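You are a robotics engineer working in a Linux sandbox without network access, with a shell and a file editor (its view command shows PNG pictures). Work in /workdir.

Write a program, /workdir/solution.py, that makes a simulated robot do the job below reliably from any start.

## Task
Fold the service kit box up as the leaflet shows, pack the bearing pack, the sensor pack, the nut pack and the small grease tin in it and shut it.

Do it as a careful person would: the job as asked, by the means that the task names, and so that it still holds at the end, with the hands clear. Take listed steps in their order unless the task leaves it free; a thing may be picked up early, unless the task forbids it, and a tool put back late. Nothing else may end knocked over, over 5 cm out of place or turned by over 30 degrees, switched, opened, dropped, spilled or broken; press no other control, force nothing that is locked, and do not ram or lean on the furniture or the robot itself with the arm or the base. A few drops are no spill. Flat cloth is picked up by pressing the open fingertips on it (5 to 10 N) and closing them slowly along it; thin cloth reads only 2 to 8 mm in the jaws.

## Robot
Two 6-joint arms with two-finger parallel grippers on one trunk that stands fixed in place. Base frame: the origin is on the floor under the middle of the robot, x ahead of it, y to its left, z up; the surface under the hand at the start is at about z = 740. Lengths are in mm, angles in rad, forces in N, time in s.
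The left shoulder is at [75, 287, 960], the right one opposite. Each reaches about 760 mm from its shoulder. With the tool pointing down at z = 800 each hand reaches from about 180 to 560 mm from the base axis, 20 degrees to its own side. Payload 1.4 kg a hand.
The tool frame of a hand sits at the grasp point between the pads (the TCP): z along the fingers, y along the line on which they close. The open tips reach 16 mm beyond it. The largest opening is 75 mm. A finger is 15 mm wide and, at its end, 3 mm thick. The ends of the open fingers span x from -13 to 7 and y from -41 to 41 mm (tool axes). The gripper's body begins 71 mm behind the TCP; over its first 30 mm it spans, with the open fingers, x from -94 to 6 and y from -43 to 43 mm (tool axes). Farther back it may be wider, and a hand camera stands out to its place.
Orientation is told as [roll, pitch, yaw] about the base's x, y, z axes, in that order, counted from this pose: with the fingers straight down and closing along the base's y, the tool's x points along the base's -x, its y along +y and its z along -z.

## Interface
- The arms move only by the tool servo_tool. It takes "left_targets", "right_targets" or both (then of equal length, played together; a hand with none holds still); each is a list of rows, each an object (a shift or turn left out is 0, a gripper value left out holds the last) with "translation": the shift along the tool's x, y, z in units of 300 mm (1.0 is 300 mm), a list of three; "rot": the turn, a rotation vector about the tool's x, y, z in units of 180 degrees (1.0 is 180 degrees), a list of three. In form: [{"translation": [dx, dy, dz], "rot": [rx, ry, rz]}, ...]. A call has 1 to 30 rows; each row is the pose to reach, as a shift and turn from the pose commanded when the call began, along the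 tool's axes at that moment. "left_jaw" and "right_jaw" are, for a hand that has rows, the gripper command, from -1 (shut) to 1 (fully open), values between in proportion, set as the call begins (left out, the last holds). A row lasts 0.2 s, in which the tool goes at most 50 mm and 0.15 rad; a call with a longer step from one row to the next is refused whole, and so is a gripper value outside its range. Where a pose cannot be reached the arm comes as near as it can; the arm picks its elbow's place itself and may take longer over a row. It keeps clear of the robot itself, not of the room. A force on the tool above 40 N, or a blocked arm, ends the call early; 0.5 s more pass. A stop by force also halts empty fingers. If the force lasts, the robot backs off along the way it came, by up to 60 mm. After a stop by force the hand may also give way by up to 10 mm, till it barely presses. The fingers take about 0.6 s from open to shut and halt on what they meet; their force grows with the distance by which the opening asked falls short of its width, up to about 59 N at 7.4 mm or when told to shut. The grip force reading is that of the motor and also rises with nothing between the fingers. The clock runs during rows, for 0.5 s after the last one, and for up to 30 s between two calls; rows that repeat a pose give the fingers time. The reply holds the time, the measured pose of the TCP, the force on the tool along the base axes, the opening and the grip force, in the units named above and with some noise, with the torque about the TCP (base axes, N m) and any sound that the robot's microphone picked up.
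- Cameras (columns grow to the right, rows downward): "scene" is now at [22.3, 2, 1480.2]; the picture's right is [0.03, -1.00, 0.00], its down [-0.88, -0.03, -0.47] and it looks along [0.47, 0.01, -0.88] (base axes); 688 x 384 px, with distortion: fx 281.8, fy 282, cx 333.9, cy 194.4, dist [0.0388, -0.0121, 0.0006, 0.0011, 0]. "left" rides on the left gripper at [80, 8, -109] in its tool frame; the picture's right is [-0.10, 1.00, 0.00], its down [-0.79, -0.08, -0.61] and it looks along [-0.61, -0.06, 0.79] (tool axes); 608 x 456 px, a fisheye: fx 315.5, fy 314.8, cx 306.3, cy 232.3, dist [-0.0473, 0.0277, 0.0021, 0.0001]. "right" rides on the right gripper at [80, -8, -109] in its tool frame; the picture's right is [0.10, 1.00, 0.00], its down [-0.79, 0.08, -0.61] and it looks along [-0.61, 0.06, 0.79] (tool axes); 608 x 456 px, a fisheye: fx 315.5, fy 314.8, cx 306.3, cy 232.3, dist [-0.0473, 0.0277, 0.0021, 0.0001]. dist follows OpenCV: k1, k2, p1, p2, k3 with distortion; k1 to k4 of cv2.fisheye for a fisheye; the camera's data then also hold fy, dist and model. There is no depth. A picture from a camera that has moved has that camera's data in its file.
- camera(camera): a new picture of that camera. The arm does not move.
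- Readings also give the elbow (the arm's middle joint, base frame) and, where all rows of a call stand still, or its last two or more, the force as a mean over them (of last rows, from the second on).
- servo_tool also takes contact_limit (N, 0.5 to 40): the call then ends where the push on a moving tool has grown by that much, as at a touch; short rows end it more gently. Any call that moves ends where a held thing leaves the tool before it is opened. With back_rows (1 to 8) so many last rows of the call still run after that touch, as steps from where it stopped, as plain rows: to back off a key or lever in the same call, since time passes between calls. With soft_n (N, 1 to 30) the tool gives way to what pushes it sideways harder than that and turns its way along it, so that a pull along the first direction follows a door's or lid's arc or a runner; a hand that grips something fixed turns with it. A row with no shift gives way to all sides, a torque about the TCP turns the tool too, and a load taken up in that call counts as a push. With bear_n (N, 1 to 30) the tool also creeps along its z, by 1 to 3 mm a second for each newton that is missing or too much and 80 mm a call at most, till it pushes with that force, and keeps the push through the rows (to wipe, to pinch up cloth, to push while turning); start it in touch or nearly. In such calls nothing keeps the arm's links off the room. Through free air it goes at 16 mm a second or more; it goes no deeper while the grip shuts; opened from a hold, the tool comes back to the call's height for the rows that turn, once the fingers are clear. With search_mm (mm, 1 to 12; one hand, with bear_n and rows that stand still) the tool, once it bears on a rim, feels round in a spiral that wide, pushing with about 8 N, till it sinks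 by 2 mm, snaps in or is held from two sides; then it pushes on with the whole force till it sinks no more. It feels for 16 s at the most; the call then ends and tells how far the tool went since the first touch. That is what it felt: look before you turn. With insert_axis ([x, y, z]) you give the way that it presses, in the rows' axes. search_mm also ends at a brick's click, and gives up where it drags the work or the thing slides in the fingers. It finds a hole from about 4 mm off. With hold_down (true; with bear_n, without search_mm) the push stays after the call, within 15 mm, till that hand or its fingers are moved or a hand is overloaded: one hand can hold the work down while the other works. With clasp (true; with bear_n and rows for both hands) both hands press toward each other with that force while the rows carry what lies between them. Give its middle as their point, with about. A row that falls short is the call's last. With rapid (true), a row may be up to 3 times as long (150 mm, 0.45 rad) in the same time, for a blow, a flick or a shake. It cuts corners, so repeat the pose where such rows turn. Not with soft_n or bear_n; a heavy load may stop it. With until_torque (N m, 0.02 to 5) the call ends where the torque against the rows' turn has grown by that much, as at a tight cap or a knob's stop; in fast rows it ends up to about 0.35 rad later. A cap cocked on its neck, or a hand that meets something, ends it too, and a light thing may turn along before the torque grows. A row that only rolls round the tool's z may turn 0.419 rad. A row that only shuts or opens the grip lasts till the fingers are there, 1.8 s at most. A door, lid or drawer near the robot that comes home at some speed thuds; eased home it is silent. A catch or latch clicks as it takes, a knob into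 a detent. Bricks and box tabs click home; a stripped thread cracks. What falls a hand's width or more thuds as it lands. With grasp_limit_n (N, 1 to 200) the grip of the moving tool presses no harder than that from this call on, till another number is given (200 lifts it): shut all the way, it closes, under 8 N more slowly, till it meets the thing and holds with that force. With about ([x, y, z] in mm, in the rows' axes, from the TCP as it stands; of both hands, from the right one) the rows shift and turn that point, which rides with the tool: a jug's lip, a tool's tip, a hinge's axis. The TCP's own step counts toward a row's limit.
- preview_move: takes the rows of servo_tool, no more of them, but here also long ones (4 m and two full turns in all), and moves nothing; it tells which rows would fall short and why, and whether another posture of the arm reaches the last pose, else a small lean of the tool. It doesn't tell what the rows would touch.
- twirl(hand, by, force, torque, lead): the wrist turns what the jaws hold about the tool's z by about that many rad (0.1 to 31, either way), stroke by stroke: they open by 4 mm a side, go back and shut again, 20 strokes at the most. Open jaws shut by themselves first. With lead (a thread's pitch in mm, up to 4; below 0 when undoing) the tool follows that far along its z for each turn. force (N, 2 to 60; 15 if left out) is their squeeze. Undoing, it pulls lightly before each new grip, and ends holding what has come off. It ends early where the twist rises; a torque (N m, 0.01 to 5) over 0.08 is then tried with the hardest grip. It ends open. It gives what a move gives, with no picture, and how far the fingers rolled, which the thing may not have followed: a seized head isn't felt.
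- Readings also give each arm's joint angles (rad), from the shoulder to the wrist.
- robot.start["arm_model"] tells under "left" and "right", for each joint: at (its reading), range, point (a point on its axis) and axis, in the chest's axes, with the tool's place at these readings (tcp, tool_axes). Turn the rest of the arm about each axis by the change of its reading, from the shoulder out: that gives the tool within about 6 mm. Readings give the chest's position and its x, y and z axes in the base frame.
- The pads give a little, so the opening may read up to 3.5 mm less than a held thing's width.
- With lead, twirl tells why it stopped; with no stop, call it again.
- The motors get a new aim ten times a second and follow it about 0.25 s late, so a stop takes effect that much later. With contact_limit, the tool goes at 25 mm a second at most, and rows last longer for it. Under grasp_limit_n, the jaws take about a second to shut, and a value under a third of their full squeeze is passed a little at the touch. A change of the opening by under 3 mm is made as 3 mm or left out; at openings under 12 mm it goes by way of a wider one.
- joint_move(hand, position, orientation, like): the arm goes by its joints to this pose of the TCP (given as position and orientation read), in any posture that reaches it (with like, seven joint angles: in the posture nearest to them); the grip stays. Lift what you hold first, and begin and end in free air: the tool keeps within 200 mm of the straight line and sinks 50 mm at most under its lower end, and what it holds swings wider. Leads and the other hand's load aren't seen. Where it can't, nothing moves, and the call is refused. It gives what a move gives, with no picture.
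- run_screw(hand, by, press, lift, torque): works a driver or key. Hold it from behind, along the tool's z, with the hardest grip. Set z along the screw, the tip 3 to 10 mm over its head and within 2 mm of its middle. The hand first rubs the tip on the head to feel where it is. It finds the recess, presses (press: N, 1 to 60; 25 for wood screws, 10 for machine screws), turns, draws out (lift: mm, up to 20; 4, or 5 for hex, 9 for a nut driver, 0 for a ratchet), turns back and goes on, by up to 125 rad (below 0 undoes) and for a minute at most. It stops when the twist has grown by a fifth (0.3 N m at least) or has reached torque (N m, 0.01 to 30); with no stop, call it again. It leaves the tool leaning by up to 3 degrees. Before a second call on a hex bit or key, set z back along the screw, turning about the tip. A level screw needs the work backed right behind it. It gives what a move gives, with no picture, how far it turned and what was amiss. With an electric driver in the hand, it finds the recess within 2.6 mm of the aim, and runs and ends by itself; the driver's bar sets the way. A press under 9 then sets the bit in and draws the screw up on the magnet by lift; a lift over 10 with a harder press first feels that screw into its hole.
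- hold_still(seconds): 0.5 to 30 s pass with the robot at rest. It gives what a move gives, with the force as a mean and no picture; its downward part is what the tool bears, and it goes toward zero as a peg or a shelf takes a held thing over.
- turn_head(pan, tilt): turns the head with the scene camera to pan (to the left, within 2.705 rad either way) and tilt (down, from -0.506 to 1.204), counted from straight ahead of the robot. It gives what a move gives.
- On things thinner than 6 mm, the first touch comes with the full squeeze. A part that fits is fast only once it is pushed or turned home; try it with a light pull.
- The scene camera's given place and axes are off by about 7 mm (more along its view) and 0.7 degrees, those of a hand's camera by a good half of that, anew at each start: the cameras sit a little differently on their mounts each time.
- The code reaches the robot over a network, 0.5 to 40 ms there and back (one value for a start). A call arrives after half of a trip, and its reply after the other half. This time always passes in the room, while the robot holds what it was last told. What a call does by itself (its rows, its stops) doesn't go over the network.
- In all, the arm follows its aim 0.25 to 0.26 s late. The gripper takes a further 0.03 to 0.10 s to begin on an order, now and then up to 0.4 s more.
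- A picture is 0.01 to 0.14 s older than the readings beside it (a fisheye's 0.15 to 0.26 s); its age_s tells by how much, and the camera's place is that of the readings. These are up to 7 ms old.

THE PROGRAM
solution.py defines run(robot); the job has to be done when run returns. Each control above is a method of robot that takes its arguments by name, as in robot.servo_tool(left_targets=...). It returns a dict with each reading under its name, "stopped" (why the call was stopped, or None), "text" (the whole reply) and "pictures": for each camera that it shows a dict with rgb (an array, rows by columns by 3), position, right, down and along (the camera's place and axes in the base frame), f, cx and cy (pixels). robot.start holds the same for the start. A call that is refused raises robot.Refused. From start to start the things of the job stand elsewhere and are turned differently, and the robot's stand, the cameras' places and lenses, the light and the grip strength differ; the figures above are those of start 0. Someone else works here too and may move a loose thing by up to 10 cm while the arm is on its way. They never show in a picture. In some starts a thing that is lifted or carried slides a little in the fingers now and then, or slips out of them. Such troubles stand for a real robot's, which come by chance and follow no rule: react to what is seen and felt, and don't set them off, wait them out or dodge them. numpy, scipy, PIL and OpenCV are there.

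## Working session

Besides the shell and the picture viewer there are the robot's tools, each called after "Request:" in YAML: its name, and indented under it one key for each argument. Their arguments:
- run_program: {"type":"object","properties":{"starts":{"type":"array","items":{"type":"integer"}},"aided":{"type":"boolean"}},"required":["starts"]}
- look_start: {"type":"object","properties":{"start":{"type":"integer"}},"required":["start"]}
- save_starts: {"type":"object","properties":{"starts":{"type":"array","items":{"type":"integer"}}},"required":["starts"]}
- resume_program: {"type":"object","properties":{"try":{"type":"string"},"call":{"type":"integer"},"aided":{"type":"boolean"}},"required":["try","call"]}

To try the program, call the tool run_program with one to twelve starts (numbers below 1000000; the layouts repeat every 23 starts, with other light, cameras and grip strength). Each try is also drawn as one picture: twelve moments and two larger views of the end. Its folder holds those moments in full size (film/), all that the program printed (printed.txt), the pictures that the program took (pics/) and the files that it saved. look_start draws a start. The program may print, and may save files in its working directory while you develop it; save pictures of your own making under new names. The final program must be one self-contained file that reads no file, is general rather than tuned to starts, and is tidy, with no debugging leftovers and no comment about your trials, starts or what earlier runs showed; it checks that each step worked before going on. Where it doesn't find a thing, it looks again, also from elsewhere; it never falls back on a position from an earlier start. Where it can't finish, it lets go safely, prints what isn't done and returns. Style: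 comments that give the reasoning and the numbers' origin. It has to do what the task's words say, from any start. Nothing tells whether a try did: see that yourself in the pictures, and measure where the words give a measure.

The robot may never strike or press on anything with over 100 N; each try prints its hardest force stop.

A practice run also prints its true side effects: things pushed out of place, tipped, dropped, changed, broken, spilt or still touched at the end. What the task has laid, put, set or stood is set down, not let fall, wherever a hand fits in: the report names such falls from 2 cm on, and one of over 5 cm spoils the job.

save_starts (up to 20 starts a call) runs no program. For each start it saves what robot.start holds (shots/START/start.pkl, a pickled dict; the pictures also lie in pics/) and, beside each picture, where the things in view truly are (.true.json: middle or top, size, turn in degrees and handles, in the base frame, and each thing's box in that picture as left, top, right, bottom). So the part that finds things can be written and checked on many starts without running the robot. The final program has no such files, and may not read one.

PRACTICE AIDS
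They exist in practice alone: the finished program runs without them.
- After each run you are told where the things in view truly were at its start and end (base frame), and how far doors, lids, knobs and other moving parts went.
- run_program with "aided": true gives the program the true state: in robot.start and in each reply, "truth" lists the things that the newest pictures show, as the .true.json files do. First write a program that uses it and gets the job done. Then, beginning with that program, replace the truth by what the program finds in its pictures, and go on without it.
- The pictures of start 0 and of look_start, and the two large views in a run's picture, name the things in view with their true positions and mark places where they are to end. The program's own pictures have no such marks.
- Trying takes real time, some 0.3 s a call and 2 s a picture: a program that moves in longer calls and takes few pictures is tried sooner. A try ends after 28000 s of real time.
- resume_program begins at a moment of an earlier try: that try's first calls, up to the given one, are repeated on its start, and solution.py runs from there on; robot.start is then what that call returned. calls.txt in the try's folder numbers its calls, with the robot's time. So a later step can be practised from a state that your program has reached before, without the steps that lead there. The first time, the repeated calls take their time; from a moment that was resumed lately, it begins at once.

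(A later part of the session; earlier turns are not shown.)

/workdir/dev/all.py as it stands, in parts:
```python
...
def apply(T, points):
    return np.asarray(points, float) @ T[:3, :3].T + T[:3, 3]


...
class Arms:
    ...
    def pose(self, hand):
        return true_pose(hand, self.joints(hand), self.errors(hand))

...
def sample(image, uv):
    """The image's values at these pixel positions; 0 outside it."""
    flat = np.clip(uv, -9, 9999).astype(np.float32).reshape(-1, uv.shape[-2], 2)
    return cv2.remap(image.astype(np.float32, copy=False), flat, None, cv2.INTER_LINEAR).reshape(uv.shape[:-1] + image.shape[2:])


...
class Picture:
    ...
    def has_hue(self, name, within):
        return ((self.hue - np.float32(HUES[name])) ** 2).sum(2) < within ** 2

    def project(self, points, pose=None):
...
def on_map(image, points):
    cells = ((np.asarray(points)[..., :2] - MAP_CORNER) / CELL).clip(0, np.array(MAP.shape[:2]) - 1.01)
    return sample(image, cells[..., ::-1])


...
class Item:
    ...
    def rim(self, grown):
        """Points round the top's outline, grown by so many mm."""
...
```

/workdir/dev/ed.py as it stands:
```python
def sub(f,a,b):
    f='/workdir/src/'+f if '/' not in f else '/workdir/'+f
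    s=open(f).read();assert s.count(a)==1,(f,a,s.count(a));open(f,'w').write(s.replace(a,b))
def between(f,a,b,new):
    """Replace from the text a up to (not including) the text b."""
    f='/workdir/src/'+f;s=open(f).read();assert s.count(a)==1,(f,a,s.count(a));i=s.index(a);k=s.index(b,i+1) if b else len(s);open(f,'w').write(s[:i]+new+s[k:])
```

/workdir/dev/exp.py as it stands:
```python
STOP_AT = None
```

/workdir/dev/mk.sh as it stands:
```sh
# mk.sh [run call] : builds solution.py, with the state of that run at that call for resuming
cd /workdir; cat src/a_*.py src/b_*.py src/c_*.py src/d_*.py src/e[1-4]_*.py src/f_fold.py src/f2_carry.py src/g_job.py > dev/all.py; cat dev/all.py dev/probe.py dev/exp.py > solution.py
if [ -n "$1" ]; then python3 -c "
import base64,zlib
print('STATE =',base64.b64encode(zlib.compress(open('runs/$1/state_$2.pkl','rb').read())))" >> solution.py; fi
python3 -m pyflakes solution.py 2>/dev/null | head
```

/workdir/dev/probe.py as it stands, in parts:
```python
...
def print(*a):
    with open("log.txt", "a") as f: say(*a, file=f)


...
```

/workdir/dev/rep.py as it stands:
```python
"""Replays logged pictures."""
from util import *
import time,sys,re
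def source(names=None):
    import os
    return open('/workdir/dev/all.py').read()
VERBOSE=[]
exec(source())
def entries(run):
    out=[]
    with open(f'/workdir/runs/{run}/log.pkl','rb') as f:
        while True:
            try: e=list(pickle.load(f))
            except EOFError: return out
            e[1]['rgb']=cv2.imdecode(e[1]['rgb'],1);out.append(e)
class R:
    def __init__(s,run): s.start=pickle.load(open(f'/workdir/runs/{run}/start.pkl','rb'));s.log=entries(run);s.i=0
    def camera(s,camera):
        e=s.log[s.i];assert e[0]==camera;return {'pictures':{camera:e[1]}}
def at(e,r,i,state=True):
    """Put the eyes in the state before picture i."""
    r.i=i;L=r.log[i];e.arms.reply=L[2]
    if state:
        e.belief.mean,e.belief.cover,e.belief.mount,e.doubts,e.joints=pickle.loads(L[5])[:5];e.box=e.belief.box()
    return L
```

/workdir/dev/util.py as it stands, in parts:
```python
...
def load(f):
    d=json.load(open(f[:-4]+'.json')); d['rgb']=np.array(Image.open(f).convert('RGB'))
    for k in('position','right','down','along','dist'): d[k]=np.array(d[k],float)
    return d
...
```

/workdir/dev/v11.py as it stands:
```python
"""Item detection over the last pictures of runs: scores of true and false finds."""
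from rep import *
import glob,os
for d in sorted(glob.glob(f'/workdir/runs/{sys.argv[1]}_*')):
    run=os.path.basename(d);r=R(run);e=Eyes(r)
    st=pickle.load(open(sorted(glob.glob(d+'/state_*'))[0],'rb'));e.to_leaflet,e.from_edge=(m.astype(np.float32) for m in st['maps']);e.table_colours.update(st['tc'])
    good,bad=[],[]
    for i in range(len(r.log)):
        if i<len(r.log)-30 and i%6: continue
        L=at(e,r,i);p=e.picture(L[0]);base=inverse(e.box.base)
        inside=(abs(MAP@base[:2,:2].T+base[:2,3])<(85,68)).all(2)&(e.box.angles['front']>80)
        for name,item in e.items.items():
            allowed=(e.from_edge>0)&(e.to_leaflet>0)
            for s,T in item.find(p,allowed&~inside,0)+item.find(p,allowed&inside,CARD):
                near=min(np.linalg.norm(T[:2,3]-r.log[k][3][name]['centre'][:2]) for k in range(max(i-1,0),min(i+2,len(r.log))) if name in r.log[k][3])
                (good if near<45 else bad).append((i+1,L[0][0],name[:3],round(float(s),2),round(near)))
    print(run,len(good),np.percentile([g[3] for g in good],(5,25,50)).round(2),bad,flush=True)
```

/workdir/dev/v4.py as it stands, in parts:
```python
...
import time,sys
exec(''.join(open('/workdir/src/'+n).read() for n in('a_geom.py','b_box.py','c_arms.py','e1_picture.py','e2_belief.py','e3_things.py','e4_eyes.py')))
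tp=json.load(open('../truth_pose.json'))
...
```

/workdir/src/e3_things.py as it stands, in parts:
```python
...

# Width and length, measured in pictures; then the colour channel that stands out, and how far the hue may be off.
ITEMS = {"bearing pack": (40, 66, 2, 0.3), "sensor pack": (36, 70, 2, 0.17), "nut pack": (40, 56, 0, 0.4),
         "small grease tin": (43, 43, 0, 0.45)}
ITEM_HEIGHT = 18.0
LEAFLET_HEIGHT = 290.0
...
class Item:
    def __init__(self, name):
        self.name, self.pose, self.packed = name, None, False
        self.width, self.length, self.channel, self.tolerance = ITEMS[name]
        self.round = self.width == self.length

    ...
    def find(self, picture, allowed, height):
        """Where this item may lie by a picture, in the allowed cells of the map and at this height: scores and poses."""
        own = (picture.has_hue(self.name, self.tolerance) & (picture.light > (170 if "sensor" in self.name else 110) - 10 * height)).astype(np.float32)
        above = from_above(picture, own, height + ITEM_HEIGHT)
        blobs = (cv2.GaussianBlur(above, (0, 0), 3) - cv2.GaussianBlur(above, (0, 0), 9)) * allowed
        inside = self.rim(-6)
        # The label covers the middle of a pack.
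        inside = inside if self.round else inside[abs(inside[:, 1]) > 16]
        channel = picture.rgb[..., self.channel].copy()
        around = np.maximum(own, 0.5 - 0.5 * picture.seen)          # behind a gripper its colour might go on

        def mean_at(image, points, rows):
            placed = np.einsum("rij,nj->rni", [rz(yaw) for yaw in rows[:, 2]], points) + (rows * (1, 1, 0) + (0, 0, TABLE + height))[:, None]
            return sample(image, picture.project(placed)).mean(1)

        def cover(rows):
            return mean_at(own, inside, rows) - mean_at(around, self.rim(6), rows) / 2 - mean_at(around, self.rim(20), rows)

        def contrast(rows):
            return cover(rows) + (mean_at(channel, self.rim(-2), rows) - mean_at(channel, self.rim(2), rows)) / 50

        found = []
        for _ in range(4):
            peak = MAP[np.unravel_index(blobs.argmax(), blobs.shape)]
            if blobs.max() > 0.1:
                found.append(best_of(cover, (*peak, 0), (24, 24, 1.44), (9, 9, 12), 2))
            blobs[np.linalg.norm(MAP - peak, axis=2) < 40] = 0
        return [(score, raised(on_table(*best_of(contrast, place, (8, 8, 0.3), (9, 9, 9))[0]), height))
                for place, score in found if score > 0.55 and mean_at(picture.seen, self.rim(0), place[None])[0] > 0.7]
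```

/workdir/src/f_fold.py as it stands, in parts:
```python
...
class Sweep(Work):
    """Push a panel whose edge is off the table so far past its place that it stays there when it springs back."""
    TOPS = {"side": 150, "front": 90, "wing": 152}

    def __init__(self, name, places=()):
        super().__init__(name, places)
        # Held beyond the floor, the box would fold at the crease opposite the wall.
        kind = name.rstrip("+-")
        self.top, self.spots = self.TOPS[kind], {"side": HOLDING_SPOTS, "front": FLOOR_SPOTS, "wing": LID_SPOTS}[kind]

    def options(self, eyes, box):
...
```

```bash
cd /workdir && cat /tmp/v11.txt; cat dev/exp_once.py; cp dev/exp_once.py dev/exp.py; echo 'WATCH=["wing+"]' >> dev/exp.py; sh dev/mk.sh 100_start56 664
```

```text
100_start46 98 [0.66 0.87 0.95] [(7, 'l', 'sen', 0.63, 596), (31, 'r', 'sma', 0.62, 326), (43, 'l', 'sen', 0.61, 952), (43, 'l', 'sen', 0.62, 927), (43, 'l', 'sen', 0.61, 952), (49, 'l', 'sen', 0.62, 497), (49, 'l', 'sen', 0.62, 497), (61, 'r', 'sma', 0.62, 351), (67, 'l', 'sen', 0.67, 532), (67, 'l', 'sen', 0.67, 532), (79, 'l', 'sen', 0.57, 756), (93, 'l', 'sma', 0.67, 484), (94, 'l', 'sen', 0.57, 347), (94, 'l', 'sen', 0.57, 347), (94, 'l', 'sma', 0.83, 422), (94, 'l', 'sma', 0.57, 525), (100, 'r', 'nut', 0.71, 52), (100, 'r', 'nut', 0.71, 52), (100, 'r', 'nut', 0.77, 50), (100, 'r', 'nut', 0.74, 50), (101, 'r', 'sma', 0.74, 426), (102, 'r', 'sen', 0.81, 300), (105, 'r', 'sma', 0.69, 369), (106, 'r', 'sen', 0.69, 155), (106, 'r', 'sen', 0.6, 82), (106, 'r', 'sma', 0.67, 418), (111, 'r', 'sen', 0.64, 317), (111, 'r', 'sen', 0.58, 231), (111, 'r', 'sen', 0.56, 622), (111, 'r', 'sma', 0.72, 510), (112, 'r', 'sen', 0.62, 423), (112, 'r', 'sen', 0.73, 391), (112, 'r', 'sen', 0.62, 423), (112, 'r', 'sma',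 0.7, 547)]
100_start47 59 [0.68 0.99 1.  ] [(7, 'l', 'sen', 0.69, 357), (43, 'r', 'sen', 0.6, 189), (55, 'r', 'sen', 0.6, 294), (61, 'r', 'sma', 0.58, 534), (65, 'l', 'sen', 0.57, 278), (69, 'l', 'sen', 0.62, 303), (69, 'l', 'sen', 0.59, 483), (71, 'l', 'sen', 0.6, 414), (71, 'l', 'sen', 0.59, 434), (74, 'l', 'sen', 0.66, 303), (74, 'l', 'sen', 0.64, 481), (75, 'l', 'sen', 0.56, 185), (76, 'l', 'sen', 0.61, 477), (83, 'r', 'sen', 0.6, 172), (85, 'r', 'sen', 0.61, 169), (87, 'l', 'sma', 0.69, 556), (88, 'l', 'sen', 0.66, 314), (88, 'l', 'sen', 0.66, 314), (88, 'l', 'sma', 0.84, 587), (89, 'r', 'sma', 0.7, 465), (90, 'l', 'sen', 0.57, 412), (91, 'r', 'sma', 0.58, 520)]
100_start48 220 [0.65 0.76 0.93] [(1, 's', 'sen', 0.57, 667), (73, 'l', 'sen', 0.6, 440), (73, 'l', 'sen', 0.6, 440), (85, 'r', 'sen', 0.57, 661), (103, 'r', 'sen', 0.59, 288), (103, 'r', 'sen', 0.58, 279), (103, 'r', 'sma', 0.69, 305), (109, 'r', 'sen', 0.98, 49), (109, 'r', 'sen', 0.98, 49), (109, 'r', 'sen', 0.8, 46), (115, 'r', 'sen', 0.55, 52), (115, 'r', 'sen', 0.57, 79), (133, 'r', 'sen', 0.59, 81), (143, 'r', 'sen', 0.56, 110), (143, 'r', 'sen', 0.61, 81), (145, 'r', 'sen', 0.58, 82), (145, 'r', 'sen', 0.58, 82), (148, 'r', 'sen', 0.64, 82), (150, 'r', 'sen', 0.57, 81), (153, 'r', 'sen', 0.6, 81), (153, 'r', 'sen', 0.6, 81), (155, 'r', 'sen', 0.58, 79), (158, 'r', 'sen', 0.6, 82), (163, 'r', 'sen', 0.62, 83), (163, 'r', 'sen', 0.62, 83), (165, 'r', 'sen', 0.57, 81), (168, 'r', 'sen', 0.6, 83), (170, 'r', 'sen', 0.59, 81)]
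100_start49 117 [0.73 0.95 0.99] [(7, 'l', 'sen', 0.59, 523), (31, 'l', 'sen', 0.59, 283), (31, 'l', 'sen', 0.57, 611), (43, 'r', 'sen', 0.59, 240), (43, 'r', 'sen', 0.59, 240), (49, 'l', 'sen', 0.57, 280), (49, 'l', 'sen', 0.57, 280), (55, 'r', 'sen', 0.65, 236), (73, 'l', 'sen', 0.63, 535), (73, 'l', 'sen', 0.63, 535), (91, 'r', 'sen', 0.68, 320), (91, 'r', 'sen', 0.55, 298), (94, 'r', 'sen', 0.55, 174), (94, 'r', 'sen', 0.6, 288), (94, 'r', 'sen', 0.58, 210), (95, 'r', 'bea', 0.58, 156), (95, 'r', 'bea', 0.58, 156), (95, 'r', 'bea', 0.77, 85), (95, 'r', 'bea', 0.77, 86), (102, 's', 'sen', 0.58, 278), (102, 's', 'sen', 0.58, 616), (102, 's', 'sen', 0.64, 261), (107, 's', 'sen', 0.58, 278), (107, 's', 'sen', 0.57, 617), (107, 's', 'sen', 0.63, 261), (108, 'l', 'sen', 0.7, 263), (108, 'l', 'sen', 0.6, 263), (109, 'l', 'sen', 0.7, 337), (109, 'l', 'sen', 0.74, 337), (111, 'l', 'sen', 0.57, 277), (111, 'l', 'sen', 0.78, 337), (111, 'l', 'sen', 0.69, 337), (112, 'l', 'sen', 0.57, 282), (112, 'l', 'sen', 0.82, 340), (113, 'r', 'sen', 0.67, 381), (116, 'r', 'sen', 0.57, 70), (123, 'l', 'sen', 0.66, 220)]
100_start51 208 [0.59 0.65 0.83] [(7, 'l', 'sen', 0.63, 489), (7, 'l', 'sen', 0.63, 489), (19, 'l', 'sen', 0.66, 448), (25, 'r', 'sma', 0.7, 378), (31, 'r', 'sen', 0.69, 364), (31, 'r', 'sen', 0.57, 249), (31, 'r', 'sma', 0.68, 502), (49, 'l', 'sen', 0.56, 242), (73, 'l', 'sma', 0.65, 491), (97, 'r', 'sen', 0.57, 356), (115, 'r', 'sen', 0.59, 709), (139, 'r', 'sen', 0.57, 45), (145, 'r', 'sen', 0.59, 48), (145, 'r', 'sen', 0.59, 48), (147, 'r', 'sen', 0.59, 47), (147, 'r', 'sen', 0.58, 47), (155, 'r', 'sen', 0.59, 513), (155, 'r', 'sen', 0.59, 513), (155, 'r', 'sma', 0.68, 529), (166, 'r', 'sen', 0.61, 49), (166, 'r', 'sen', 0.61, 49), (168, 'r', 'sen', 0.56, 47), (168, 'r',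 'sen', 0.56, 47)]
100_start52 83 [0.74 0.85 1.  ] [(1, 's', 'sen', 0.6, 193), (7, 'l', 'sen', 0.63, 345), (7, 'l', 'sen', 0.63, 345), (37, 'l', 'sen', 0.57, 373), (55, 'r', 'sen', 0.61, 286), (67, 'l', 'sen', 0.69, 591), (67, 'l', 'sen', 0.69, 591), (82, 'r', 'sen', 0.58, 446), (87, 'l', 'sen', 0.6, 259), (87, 'l', 'sma', 0.77, 447), (87, 'l', 'sma', 0.71, 445), (88, 'r', 'sma', 0.55, 367), (90, 'r', 'sma', 0.7, 395), (92, 'r', 'sen', 0.58, 234), (93, 'r', 'nut', 0.82, 49), (93, 'r', 'nut', 0.87, 53), (93, 'r', 'nut', 0.8, 50), (94, 'r', 'sma', 0.78, 409), (96, 'r', 'sma', 0.78, 434), (96, 'r', 'sma', 0.71, 430), (97, 'r', 'sma', 0.58, 467), (101, 'r', 'sen', 0.68, 320), (102, 'r', 'sen', 0.9, 53), (102, 'r', 'sen', 0.67, 46), (104, 'r', 'sen', 0.61, 85), (104, 'r', 'sen', 0.61, 85), (106, 'r', 'sen', 0.57, 469), (106, 'r', 'sen', 0.57, 469), (111, 'l', 'sen', 0.59, 632), (111, 'l', 'sma', 0.64, 620), (111, 'l', 'sma', 0.64, 620)]
100_start53 119 [0.85 0.98 1.  ] [(1, 's', 'sen', 0.63, 372), (7, 'l', 'sen', 0.67, 374), (37, 'r', 'sen', 0.58, 656), (43, 'r', 'sen', 0.67, 443), (49, 'r', 'sen', 0.7, 252), (49, 'r', 'sma', 0.58, 393), (95, 'l', 'sma', 0.55, 423), (97, 'r', 'sen', 0.71, 454), (97, 'r', 'sen', 0.71, 454), (99, 's', 'sen', 0.6, 387), (101, 's', 'sen', 0.58, 387), (103, 's', 'sen', 0.6, 387), (105, 's', 'sen', 0.58, 387), (109, 's', 'sen', 0.6, 388), (111, 's', 'sen', 0.62, 388), (113, 's', 'sen', 0.61, 388), (115, 's', 'sen', 0.59, 387), (117, 's', 'sen', 0.59, 387), (119, 's', 'sen', 0.59, 388), (121, 's', 'sen', 0.62, 388), (123, 's', 'sen', 0.6, 388)]
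100_start54 107 [0.73 0.86 0.96] [(7, 'l', 'sen', 0.6, 383), (25, 'l', 'sen', 0.56, 433), (31, 'l', 'sen', 0.69, 274), (31, 'l', 'sma', 0.64, 377), (55, 'l', 'sen', 0.63, 340), (110, 'l', 'sen', 0.66, 847), (115, 'l', 'sma', 0.63, 406), (116, 'l', 'sen', 0.62, 409), (116, 'l', 'sma', 0.65, 431), (117, 'r', 'sen', 0.62, 154), (119, 'r', 'sma', 0.68, 380), (120, 'l', 'sma', 0.66, 472), (120, 'l', 'sma', 0.67, 472), (121, 'r', 'sen', 0.56, 347), (121, 'r', 'sen', 0.7, 386), (126, 'r', 'bea', 0.88, 62), (126, 'r', 'bea', 0.88, 60), (126, 'r', 'bea', 0.88, 60), (126, 'r', 'sma', 0.59, 327), (127, 'r', 'sma', 0.67, 387), (128, 's', 'sen', 0.58, 344), (130, 'r', 'sen', 0.6, 823), (132, 'r', 'sen', 0.61, 176), (133, 'r', 'sen', 0.71, 55), (133, 'r', 'sen', 0.65, 145), (133, 'r', 'sen', 0.61, 194), (133, 'r', 'sen', 0.64, 47), (133, 'r', 'sma', 0.57, 425), (134, 'r', 'sma', 0.68, 472)]
100_start55 109 [0.66 0.88 0.94] [(67, 'l', 'nut', 0.86, 51), (79, 'r', 'sen', 0.55, 784), (104, 'l', 'sen', 0.59, 431), (108, 'r', 'sma', 0.67, 244), (109, 'r', 'sma', 0.64, 378), (110, 's', 'sen', 0.59, 467), (110, 's', 'sen', 0.58, 202), (111, 'l', 'sen', 0.62, 346), (111, 'l', 'sen', 0.61, 391), (111, 'l', 'sen', 0.62, 197), (111, 'l', 'sen', 0.62, 346), (111, 'l', 'sma', 0.65, 248), (114, 'r', 'sen', 0.66, 187), (118, 'r', 'sen', 0.6, 373), (118, 'r', 'sma', 0.57, 113), (121, 'r', 'sen', 0.56, 173), (122, 'r', 'sen', 0.59, 342)]
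100_start56 102 [0.75 0.89 0.97] [(7, 'l', 'sen', 0.57, 564), (61, 'r', 'sen', 0.62, 102), (61, 'r', 'sen', 0.64, 262), (103, 'l', 'sen', 0.58, 635), (111, 'l', 'sma', 0.66, 408), (113, 'l', 'sen', 0.57, 537), (114, 'r', 'sen', 0.57, 86), (117, 'r', 'nut', 0.62, 59), (117, 'r', 'nut', 0.59, 57), (117, 'r', 'nut', 0.6, 55), (117, 'r', 'sma', 0.6, 293), (123, 'r', 'sen', 0.63, 326), (124, 'r', 'sen', 0.73, 336), (127, 'r', 'sen', 0.66, 190), (128, 'r', 'sen', 0.64, 446), (129, 'r', 'sen', 0.59, 435)]
100_start57 187 [0.65 0.94 1.  ] [(1, 's', 'sen', 0.62, 871), (1, 's', 'sen', 0.61, 546), (13, 'r', 'sma', 0.55, 442), (19, 'r', 'sen', 0.79, 176), (31, 'r', 'sen', 0.62, 448), (31, 'r', 'sma', 0.62, 522), (55, 'r', 'sen', 0.57, 277), (55, 'r', 'sen', 0.7, 320), (61, 'r', 'sen', 0.56, 271), (61, 'r', 'sma', 0.67, 535), (85, 'l', 'sma', 0.72, 186), (85, 'l', 'sma', 0.58, 346), (85, 'l', 'sma', 0.57, 388), (103, 'l', 'sen', 0.56, 287), (103, 'l', 'sen', 0.56, 287), (110, 'r', 'sen', 0.66, 313), (111, 'r', 'sen', 0.64, 446), (112, 'r', 'sen', 0.59, 286), (113, 'r', 'sen', 0.61, 265), (116, 'r', 'sen', 0.56, 83), (116, 'r', 'sen', 0.56, 83), (120, 'l', 'sen', 0.75, 55), (121, 'l', 'sen', 0.73, 50), (124, 'r', 'sen', 0.61, 56), (126, 'r', 'sen', 0.57, 87), (126, 'r', 'sen', 0.57, 87), (130, 'l', 'sen', 0.68, 53), (130, 'l', 'sma', 0.78, 549), (131, 'l', 'sen', 0.67, 570), (131, 'l', 'sen', 0.71, 55), (131, 'l', 'sma', 0.79, 551), (132, 'l', 'sen', 0.59, 551), (132, 'l', 'sen', 0.7, 55), (132, 'l', 'sma', 0.72, 541), (133, 'l', 'sen', 0.72, 258), (133, 'l', 'sen', 0.71, 54), (134, 'l', 'sen', 0.7, 258), (134, 'l', 'sen', 0.66, 171), (134, 'l', 'sen', 0.71, 54), (135, 'l', 'sen', 0.62, 566), (135, 'l', 'sen', 0.72, 54), (135, 'l', 'sma', 0.78, 557), (136, 'l', 'sen', 0.68, 53), (136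, 'l', 'sma', 0.79, 549), (137, 'l', 'sen', 0.67, 571), (137, 'l', 'sen', 0.74, 52), (137, 'l', 'sma', 0.71, 565)]
100_start59 92 [0.6  0.89 1.  ] [(25, 'l', 'sen', 0.62, 466), (31, 'l', 'sen', 0.67, 630), (61, 'r', 'sma', 0.56, 427), (61, 'r', 'sma', 0.55, 421), (79, 'l', 'sen', 0.76, 562), (96, 'r', 'sen', 0.57, 461), (98, 'r', 'sen', 0.56, 464), (105, 'r', 'nut', 0.56, 244), (107, 'r', 'sen', 0.62, 463), (108, 'r', 'bea', 0.58, 260), (108, 'r', 'bea', 0.58, 260), (111, 'r', 'sen', 0.66, 469), (111, 'r', 'sma', 0.66, 225), (111, 'r', 'sma', 0.58, 138), (112, 'r', 'sen', 0.61, 481), (115, 'r', 'sen', 0.65, 403), (116, 'r', 'sen', 0.86, 50), (116, 'r', 'sen', 0.64, 46), (116, 'r', 'sen', 0.64, 46), (118, 'r', 'sen', 0.56, 89), (118, 'r', 'sen', 0.56, 89), (125, 'l', 'sen', 0.56, 476)]
VERBOSE += [1, 1]
def note(self, tag, hand=None):
    B = inverse(self.box.base);k = self.arms.key[hand];r = self.arms.reply
    print(tag, hand[0], " ".join(f"{SHORT[n]}={FRESH[n]['now']:.0f}" for n in WATCH if n in FRESH), apply(B @ self.arms.pose(hand), k.point), apply(B @ k.pose, k.point), turn(B, k.force), turn(B, r[hand + '_contact_force']), r[hand + '_opening'])
Eyes.note = note
def once(self):
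    self.advance(self.folds_left())
Job.run = once
WATCH = ["wing-", "lid"]
```

Request:
resume_program:
  try: "100_start56"
  call: 664
  aided: true

```text
start 56: the program ran to its end; ended at 1412 s after 58 calls; force stops 0; side effects: none; picture: runs/102_start56/film.png
truly, at the start (base frame, mm): service kit box middle [504.0, 282.0, 741.0], turned 2.0 degrees; bearing pack middle [522.0, -9.0, 749.0], turned 102.0 degrees; service kit box inside top [504.0, 284.0, 743.0], turned 2.0 degrees; sensor pack middle [513.0, -180.0, 749.0], turned 59.0 degrees; nut pack middle [393.0, -145.0, 749.0], turned -73.0 degrees; small grease tin middle [435.0, -71.0, 749.0], turned -180.0 degrees; service kit box left front ear middle [391.0, 176.0, 741.0], turned to -0.0 degrees (shut 90.0, open 0.0); service kit box left side middle [387.0, 278.0, 741.0], turned to 0.0 degrees (shut 90.0, open 0.0); service kit box front wall middle [508.0, 180.0, 741.0], turned to -0.0 degrees (shut 90.0, open 0.0); service kit box wall top middle [509.0, 151.0, 741.0], turned to -0.0 degrees (shut 90.0, open 0.0); service kit box left back ear middle [384.0, 380.0, 741.0], turned to 0.0 degrees (shut 90.0, open 0.0); service kit box inner wall middle [510.0, 123.0, 741.0], turned to -0.0 degrees (shut 90.0, open 0.0); service kit box back wall middle [501.0, 384.0, 741.0], turned to -0.0 degrees (shut 90.0, open 0.0); service kit box left lid wing middle [391.0, 481.0, 741.0], turned to 0.0 degrees (shut 90.0, open 0.0); service kit box right front ear middle [625.0, 184.0, 741.0], turned to -0.0 degrees (shut 90.0, open 0.0); service kit box right side middle [621.0, 287.0, 741.0], turned to 0.0 degrees (shut 90.0, open 0.0)
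truly, at the end (base frame, mm): service kit box middle [442.0, -3.0, 742.0], turned 0.0 degrees; bearing pack middle [591.0, -177.0, 749.0], turned 90.0 degrees; service kit box inside top [442.0, -1.0, 743.0], turned 0.0 degrees; service kit box left back ear middle [379.0, 71.0, 767.0], turned to 87.7 degrees (shut 90.0, open 0.0); service kit box right lid wing middle [530.0, 200.0, 761.0], turned to 87.0 degrees (shut 90.0, open 0.0); service kit box back wall middle [442.0, 99.0, 742.0], turned to -0.0 degrees (shut 90.0, open 0.0); service kit box left side middle [350.0, -3.0, 767.0], turned to 89.1 degrees (shut 90.0, open 0.0); service kit box left lid wing middle [356.0, 200.0, 761.0], turned to 92.4 degrees (shut 90.0, open 0.0); service kit box lid middle [442.0, 196.0, 741.0], turned to 0.0 degrees (shut 90.0, open 0.0); service kit box right back ear middle [506.0, 72.0, 768.0], turned to 86.9 degrees (shut 90.0, open 0.0); service kit box lid flap middle [442.0, 288.0, 749.0], turned to 19.6 degrees (shut 90.0, open 0.0); service kit box wall top middle [442.0, -76.0, 793.0], turned to 79.5 degrees (shut 90.0, open 0.0); service kit box inner wall middle [442.0, -73.0, 769.0], turned to 99.5 degrees (shut 90.0, open 0.0); service kit box right side middle [534.0, -3.0, 767.0], turned to 88.8 degrees (shut 90.0, open 0.0); leaflet middle [848.0, 159.0, 873.0], turned -91.0 degrees
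truly, parts that move: service kit box left front ear turns from 90 (shut) to 0 (open) degrees: -0 at the start, -8.7 to 149.3 on the way, 89.6 at the end; service kit box left side turns from 90 (shut) to 0 (open) degrees: 0 at the start, 0 to 140.4 on the way, 89.1 at the end; service kit box front wall turns from 90 (shut) to 0 (open) degrees: -0 at the start, -0.6 to 92.1 on the way, 89.5 at the end; service kit box wall top turns from 90 (shut) to 0 (open) degrees: -0 at the start, -0.2 to 81.2 on the way, 79.5 at the end; service kit box left back ear turns from 90 (shut) to 0 (open) degrees: 0 at the start, -9 to 150 on the way, 87.7 at the end; service kit box inner wall turns from 90 (shut) to 0 (open) degrees: -0 at the start, -0 to 124.1 on the way, 99.5 at the end; service kit box back wall turns from 90 (shut) to 0 (open) degrees: -0 at the start, -1.2 to 2.9 on the way, -0 at the end; service kit box left lid wing turns from 90 (shut) to 0 (open) degrees: 0 at the start, 0 to 154.8 on the way, 92.4 at the end
DONE
end call 722 1412s real 99s cpu 21s
```

```bash
cd /workdir && grep "^==\|steer\|^step" runs/102_start56/log.txt | sed -n '1p;10,60p' | grep "==\|steer" | cut -c1-150; cd dev; export OMP_NUM_THREADS=1 OPENBLAS_NUM_THREADS=1; python3 - <<'E'
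s=open('v11.py').read()
s=s.replace("(good if near<45 else bad).append((i+1,L[0][0],name[:3],round(float(s),2),round(near)))","""bg=(p.card|p.has_hue('table',0.25)).astype(np.float32)
                ALL.append((run,i+1,L[0][0],name[:3],s,near,T[2,3]>741,np.linalg.norm(T[:3,3]-p.pose[:3,3]),*[sample(im,p.project(apply(T,item.rim(g)))).mean() for im,g in ((bg,8),(bg,16),(p.seen,12))],on_map(e.from_edge,T[None,:2,3])[0],on_map(e.to_leaflet,T[None,:2,3])[0]))""")
s=s.replace("for d in sorted","ALL=[]\nfor d in sorted").split("    print(run,len(good)")[0]+"pickle.dump(ALL,open('/tmp/cands.pkl','wb'))\n"
open('v11.py','w').write(s)
E
time python3 v11.py 100
```

```text
== sweep of the wing+: left 11 [16, [0.1, -0.2, -1.0]] (-40, 160) call 664
steer 3.8+0.0 lag -3.1 give 2.7 l w+=37 [124.1 210.6  14.6] [130.8 213.   15. ] [-7.6 -0.  -0.1] [6.7 0.9 1.2] 0.0
steer 3.8-0.8 lag 0.1 give 2.8 l w+=41 [122.9 211.1  17.3] [126.8 213.   20.7] [-5.5 -0.  -0.7] [ 6.9 -0.4  0.4] 0.0
steer 3.8-0.8 lag 0.7 give 3.3 l w+=48 [119.5 211.1  21.6] [121.9 213.   25.6] [-4.8 -0.  -1. ] [5.8 0.6 0.6] 0.0
steer 3.8-0.6 lag 1.0 give 4.1 l w+=56 [114.9 211.1  25.3] [116.3 213.   29.6] [-4.4 -0.  -1. ] [ 4.  -0.4  0.9] 0.0
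steer 3.8-0.4 lag -0.7 give 5.2 l w+=66 [108.1 211.1  29.8] [110.1 213.   32.7] [-4.  -0.  -0.8] [5.4 0.2 2. ] 0.0
steer 3.9-0.5 lag -1.4 give 6.4 l w+=75 [102.1 211.4  32.4] [104.  213.1  34.2] [-3.5 -0.  -0.4] [4.  0.8 0.8] 0.0
steer 4.1-0.7 lag -1.8 give 7.6 l w+=83 [ 96.1 211.5  33.6] [ 97.9 213.8  32.5] [-3.5 -0.  -0. ] [ 4.8 -0.1  0.9] 0.0
steer 4.4-0.9 lag -2.0 give 8.7 l w+=94 [ 88.9 213.2  33.9] [ 91.2 214.4  30.6] [-3.6 -0.  -0.4] [4.9 0.7 2.2] 0.0
steer 4.8-1.0 lag -4.8 give 9.5 l w+=106 [ 79.4 213.4  31.8] [ 85.4 215.   28. ] [-3.6 -0.  -1. ] [3.3 0.3 2.6] 0.0
steer 4.8-1.4 lag -1.9 give 10.0 l w+=110 [ 77.2 213.2  29.1] [ 80.2 215.   27. ] [-3.1 -0.  -1.4] [ 3.4 -0.4  1.2] 0.0
steer 4.8-1.5 lag 2.0 give 10.0 l w+=111 [ 76.9 213.6  27.9] [ 76.1 215.   25.4] [-2.7 -0.  -1.8] [ 3.5 -0.8  3.1] 0.0
steer 4.8-1.4 lag 5.6 give 9.6 l w+=113 [ 76.4 214.2  27. ] [ 72.3 215.   23.2] [-2.5 -0.  -2.3] [ 3.9 -0.6  2.7] 0.0
steer 4.8-1.0 lag 4.6 give 9.6 l w+=114 [ 75.5 214.4  26.5] [ 72.3 215.   23.2] [-2.8 -0.  -2.6] [ 1.6 -0.5  2.2] 0.0
steer 4.8-0.6 lag 4.1 give 9.6 l w+=115 [ 75.  214.   26.4] [ 72.3 215.   23.2] [-3.  -0.  -2.8] [ 2.9 -0.5  0.6] 0.0
steer 4.8-0.3 lag 4.2 give 8.8 l w+=125 [ 71.5 213.8  23.7] [ 68.9 215.   20.4] [-2.7 -0.  -3.5] [ 4.6 -0.8  2.9] 0.0
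steer 4.8+0.0 lag 1.6 give 7.7 l w+=142 [ 66.1 214.2  18.8] [ 66. 215.  17.] [-2.2 -0.  -4.2] [ 3.6 -0.4  4.6] 0.0
steer 4.8+0.1 lag 0.3 give 7.7 l w+=146 [ 65.3 214.4  17.7] [ 66. 215.  17.] [-2.3 -0.  -4.3] [ 2.1 -1.1  2.5] 0.0
steer 4.8+0.2 lag 0.3 give 7.7 l w+=146 [ 65.3 214.4  17.7] [ 66. 215.  17.] [-2.3 -0.  -4.4] [ 2.5 -0.2  2.8] 0.0
steer 4.8+0.2 lag 0.2 give 7.7 l w+=146 [ 65.2 214.4  17.7] [ 66. 215.  17.] [-2.3 -0.  -4.4] [ 2.  -0.5  2.9] 0.0
real	4m25.250s
user	4m23.455s
sys	0m1.293s
```

```bash
cd /workdir/dev; python3 - <<'E'
import pickle,numpy as np
np.set_printoptions(precision=2,suppress=True,linewidth=170)
A=pickle.load(open('/tmp/cands.pkl','rb'))
best={}
for a in A:
    k=a[:4]+(a[5]<25,)
    if 25<=a[5]<70 and a[4]>0.74: continue
    if k not in best or a[4]>best[k][4]: best[k]=a
for name in ('sen','sma','nut','bea'):
  for cam in ('s','lr'):
    for inside in (False,True):
      for true in (True,False):
        B=[a for k,a in best.items() if a[3]==name and a[2] in cam and k[4]==true and a[6]==inside and (cam=='s' or a[7]<420)]
        if B: X=np.array([(a[4],a[8],a[9],a[8]/max(a[10],.01),a[11]) for a in B],float);print(name,cam,'in' if inside else 'out','T' if true else 'F',len(B),*[np.percentile(X[:,i],(3,15,50) if true else (50,85,97)) for i in range(5)])
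E
```

```text
sen s out T 37 [0.99 1.   1.  ] [0.65 0.75 0.78] [0.99 1.   1.  ] [0.72 0.75 0.78] [ 54.   107.22 143.75]
sen s out F 18 [0.6  0.62 0.63] [0.57 0.58 0.62] [0.71 0.73 0.73] [0.57 0.58 0.62] [442.38 443.84 444.86]
sen s in T 11 [0.96 0.97 1.  ] [0.75 0.75 0.75] [0.56 0.56 0.68] [0.75 0.75 0.75] [130.78 131.25 136.62]
sen s in F 2 [0.63 0.64 0.64] [0.48 0.49 0.49] [0.5 0.5 0.5] [0.48 0.49 0.49] [95.38 95.38 95.38]
sen lr out T 77 [0.75 0.85 1.  ] [0.33 0.47 0.62] [0.4  0.55 0.83] [0.34 0.58 0.69] [ 54.42  62.4  152.62]
sen lr out F 52 [0.62 0.69 0.77] [0.29 0.5  0.59] [0.4  0.56 0.75] [0.43 0.57 0.81] [324.88 380.22 456.22]
sen lr in T 45 [0.79 0.98 1.  ] [0.58 0.63 0.86] [0.55 0.59 0.66] [0.61 0.68 0.87] [ 84.6  136.88 143.5 ]
sen lr in F 58 [0.61 0.72 0.75] [0.43 0.5  0.7 ] [0.58 0.74 0.8 ] [0.49 0.58 0.7 ] [120.88 193.97 239.98]
sma s out T 43 [0.94 1.   1.  ] [0.77 0.81 0.94] [0.8  0.97 1.  ] [0.77 0.84 0.94] [ 46.32  70.5  120.25]
sma s in T 11 [0.93 0.94 0.94] [0.75 0.76 0.96] [0.77 0.78 1.  ] [0.75 0.76 0.96] [152.88 153.   153.38]
sma lr out T 69 [0.62 0.88 1.  ] [0.46 0.62 1.  ] [0.54 0.62 0.99] [0.46 0.84 1.  ] [ 42.51  56.52 173.75]
sma lr out F 3 [0.66 0.66 0.66] [0.27 0.54 0.64] [0.42 0.56 0.61] [0.27 0.54 0.64] [110.25 181.65 206.13]
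sma lr in T 63 [0.6  0.64 0.95] [0.63 0.71 1.  ] [0.59 0.67 0.79] [0.76 0.81 1.  ] [125.84 133.72 202.  ]
nut s out T 36 [0.85 0.96 0.98] [0.53 0.55 0.6 ] [0.87 0.93 0.99] [0.53 0.56 0.61] [ 50.72  62.88 226.88]
nut s in T 14 [0.94 0.94 1.  ] [0.4  0.4  0.63] [0.5  0.5  0.53] [0.4  0.4  0.63] [59.5  65.2  65.88]
nut lr out T 49 [0.68 0.81 0.99] [0.35 0.5  0.63] [0.42 0.65 0.81] [0.46 0.6  0.75] [ 49.89  69.15 186.5 ]
nut lr out F 4 [0.63 0.67 0.7 ] [0.23 0.35 0.38] [0.48 0.52 0.54] [0.26 0.41 0.48] [263.5  278.51 283.1 ]
nut lr in T 86 [0.77 0.83 0.93] [0.44 0.51 0.67] [0.42 0.45 0.5 ] [0.56 0.68 0.81] [ 52.39  60.59 163.75]
nut lr in F 3 [0.6  0.61 0.61] [0.19 0.21 0.21] [0.38 0.39 0.39] [0.21 0.23 0.23] [161.5 161.5 161.5]
bea s out T 32 [1. 1. 1.] [0.75 0.77 0.87] [1. 1. 1.] [0.75 0.77 0.87] [54.   54.25 97.25]
bea s in T 14 [0.89 0.91 0.96] [0.66 0.68 0.98] [0.56 0.61 0.75] [0.66 0.68 0.98] [72.35 72.5  93.19]
bea lr out T 55 [0.7  0.84 0.98] [0.52 0.61 0.74] [0.51 0.71 0.81] [0.62 0.69 0.77] [ 79.58 114.96 170.88]
bea lr out F 2 [0.68 0.74 0.77] [0.12 0.15 0.16] [0.35 0.43 0.46] [0.17 0.24 0.27] [265.56 301.22 313.44]
bea lr in T 44 [0.56 0.74 0.95] [0.42 0.61 0.79] [0.48 0.52 0.71] [0.51 0.67 0.97] [ 51.06  58.54 130.69]
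```

```bash
cd /workdir/dev; cat > _e.py <<'E'
from ed import *
between('e3_things.py','# Width and length, measured','ITEM_HEIGHT =','''# Width and length, measured in pictures; then the colour channel that stands out, how far the hue may be off, and
# the least brightness and score of a find. Labels, the leaflet and the floor make white the hardest to be sure of.
ITEMS = {"bearing pack": (40, 66, 2, 0.3, 110, 0.62), "sensor pack": (36, 70, 2, 0.17, 170, 0.78),
         "nut pack": (40, 56, 0, 0.4, 110, 0.62), "small grease tin": (43, 43, 0, 0.45, 110, 0.62)}
''')
sub('e3_things.py',"self.channel, self.tolerance = ITEMS[name]","self.channel, self.tolerance, self.light, self.score = ITEMS[name]")
sub('e3_things.py','(170 if "sensor" in self.name else 110) - 10 * height','self.light - 10 * height')
sub('e3_things.py','if score > 0.55 and','if score > self.score and')
sub('f_fold.py','"wing": 152}','"wing": 155}')
E
python3 _e.py; cd ..; echo 'STOP_AT = None' > dev/exp.py; sh dev/mk.sh
```

```text
(no output)
```

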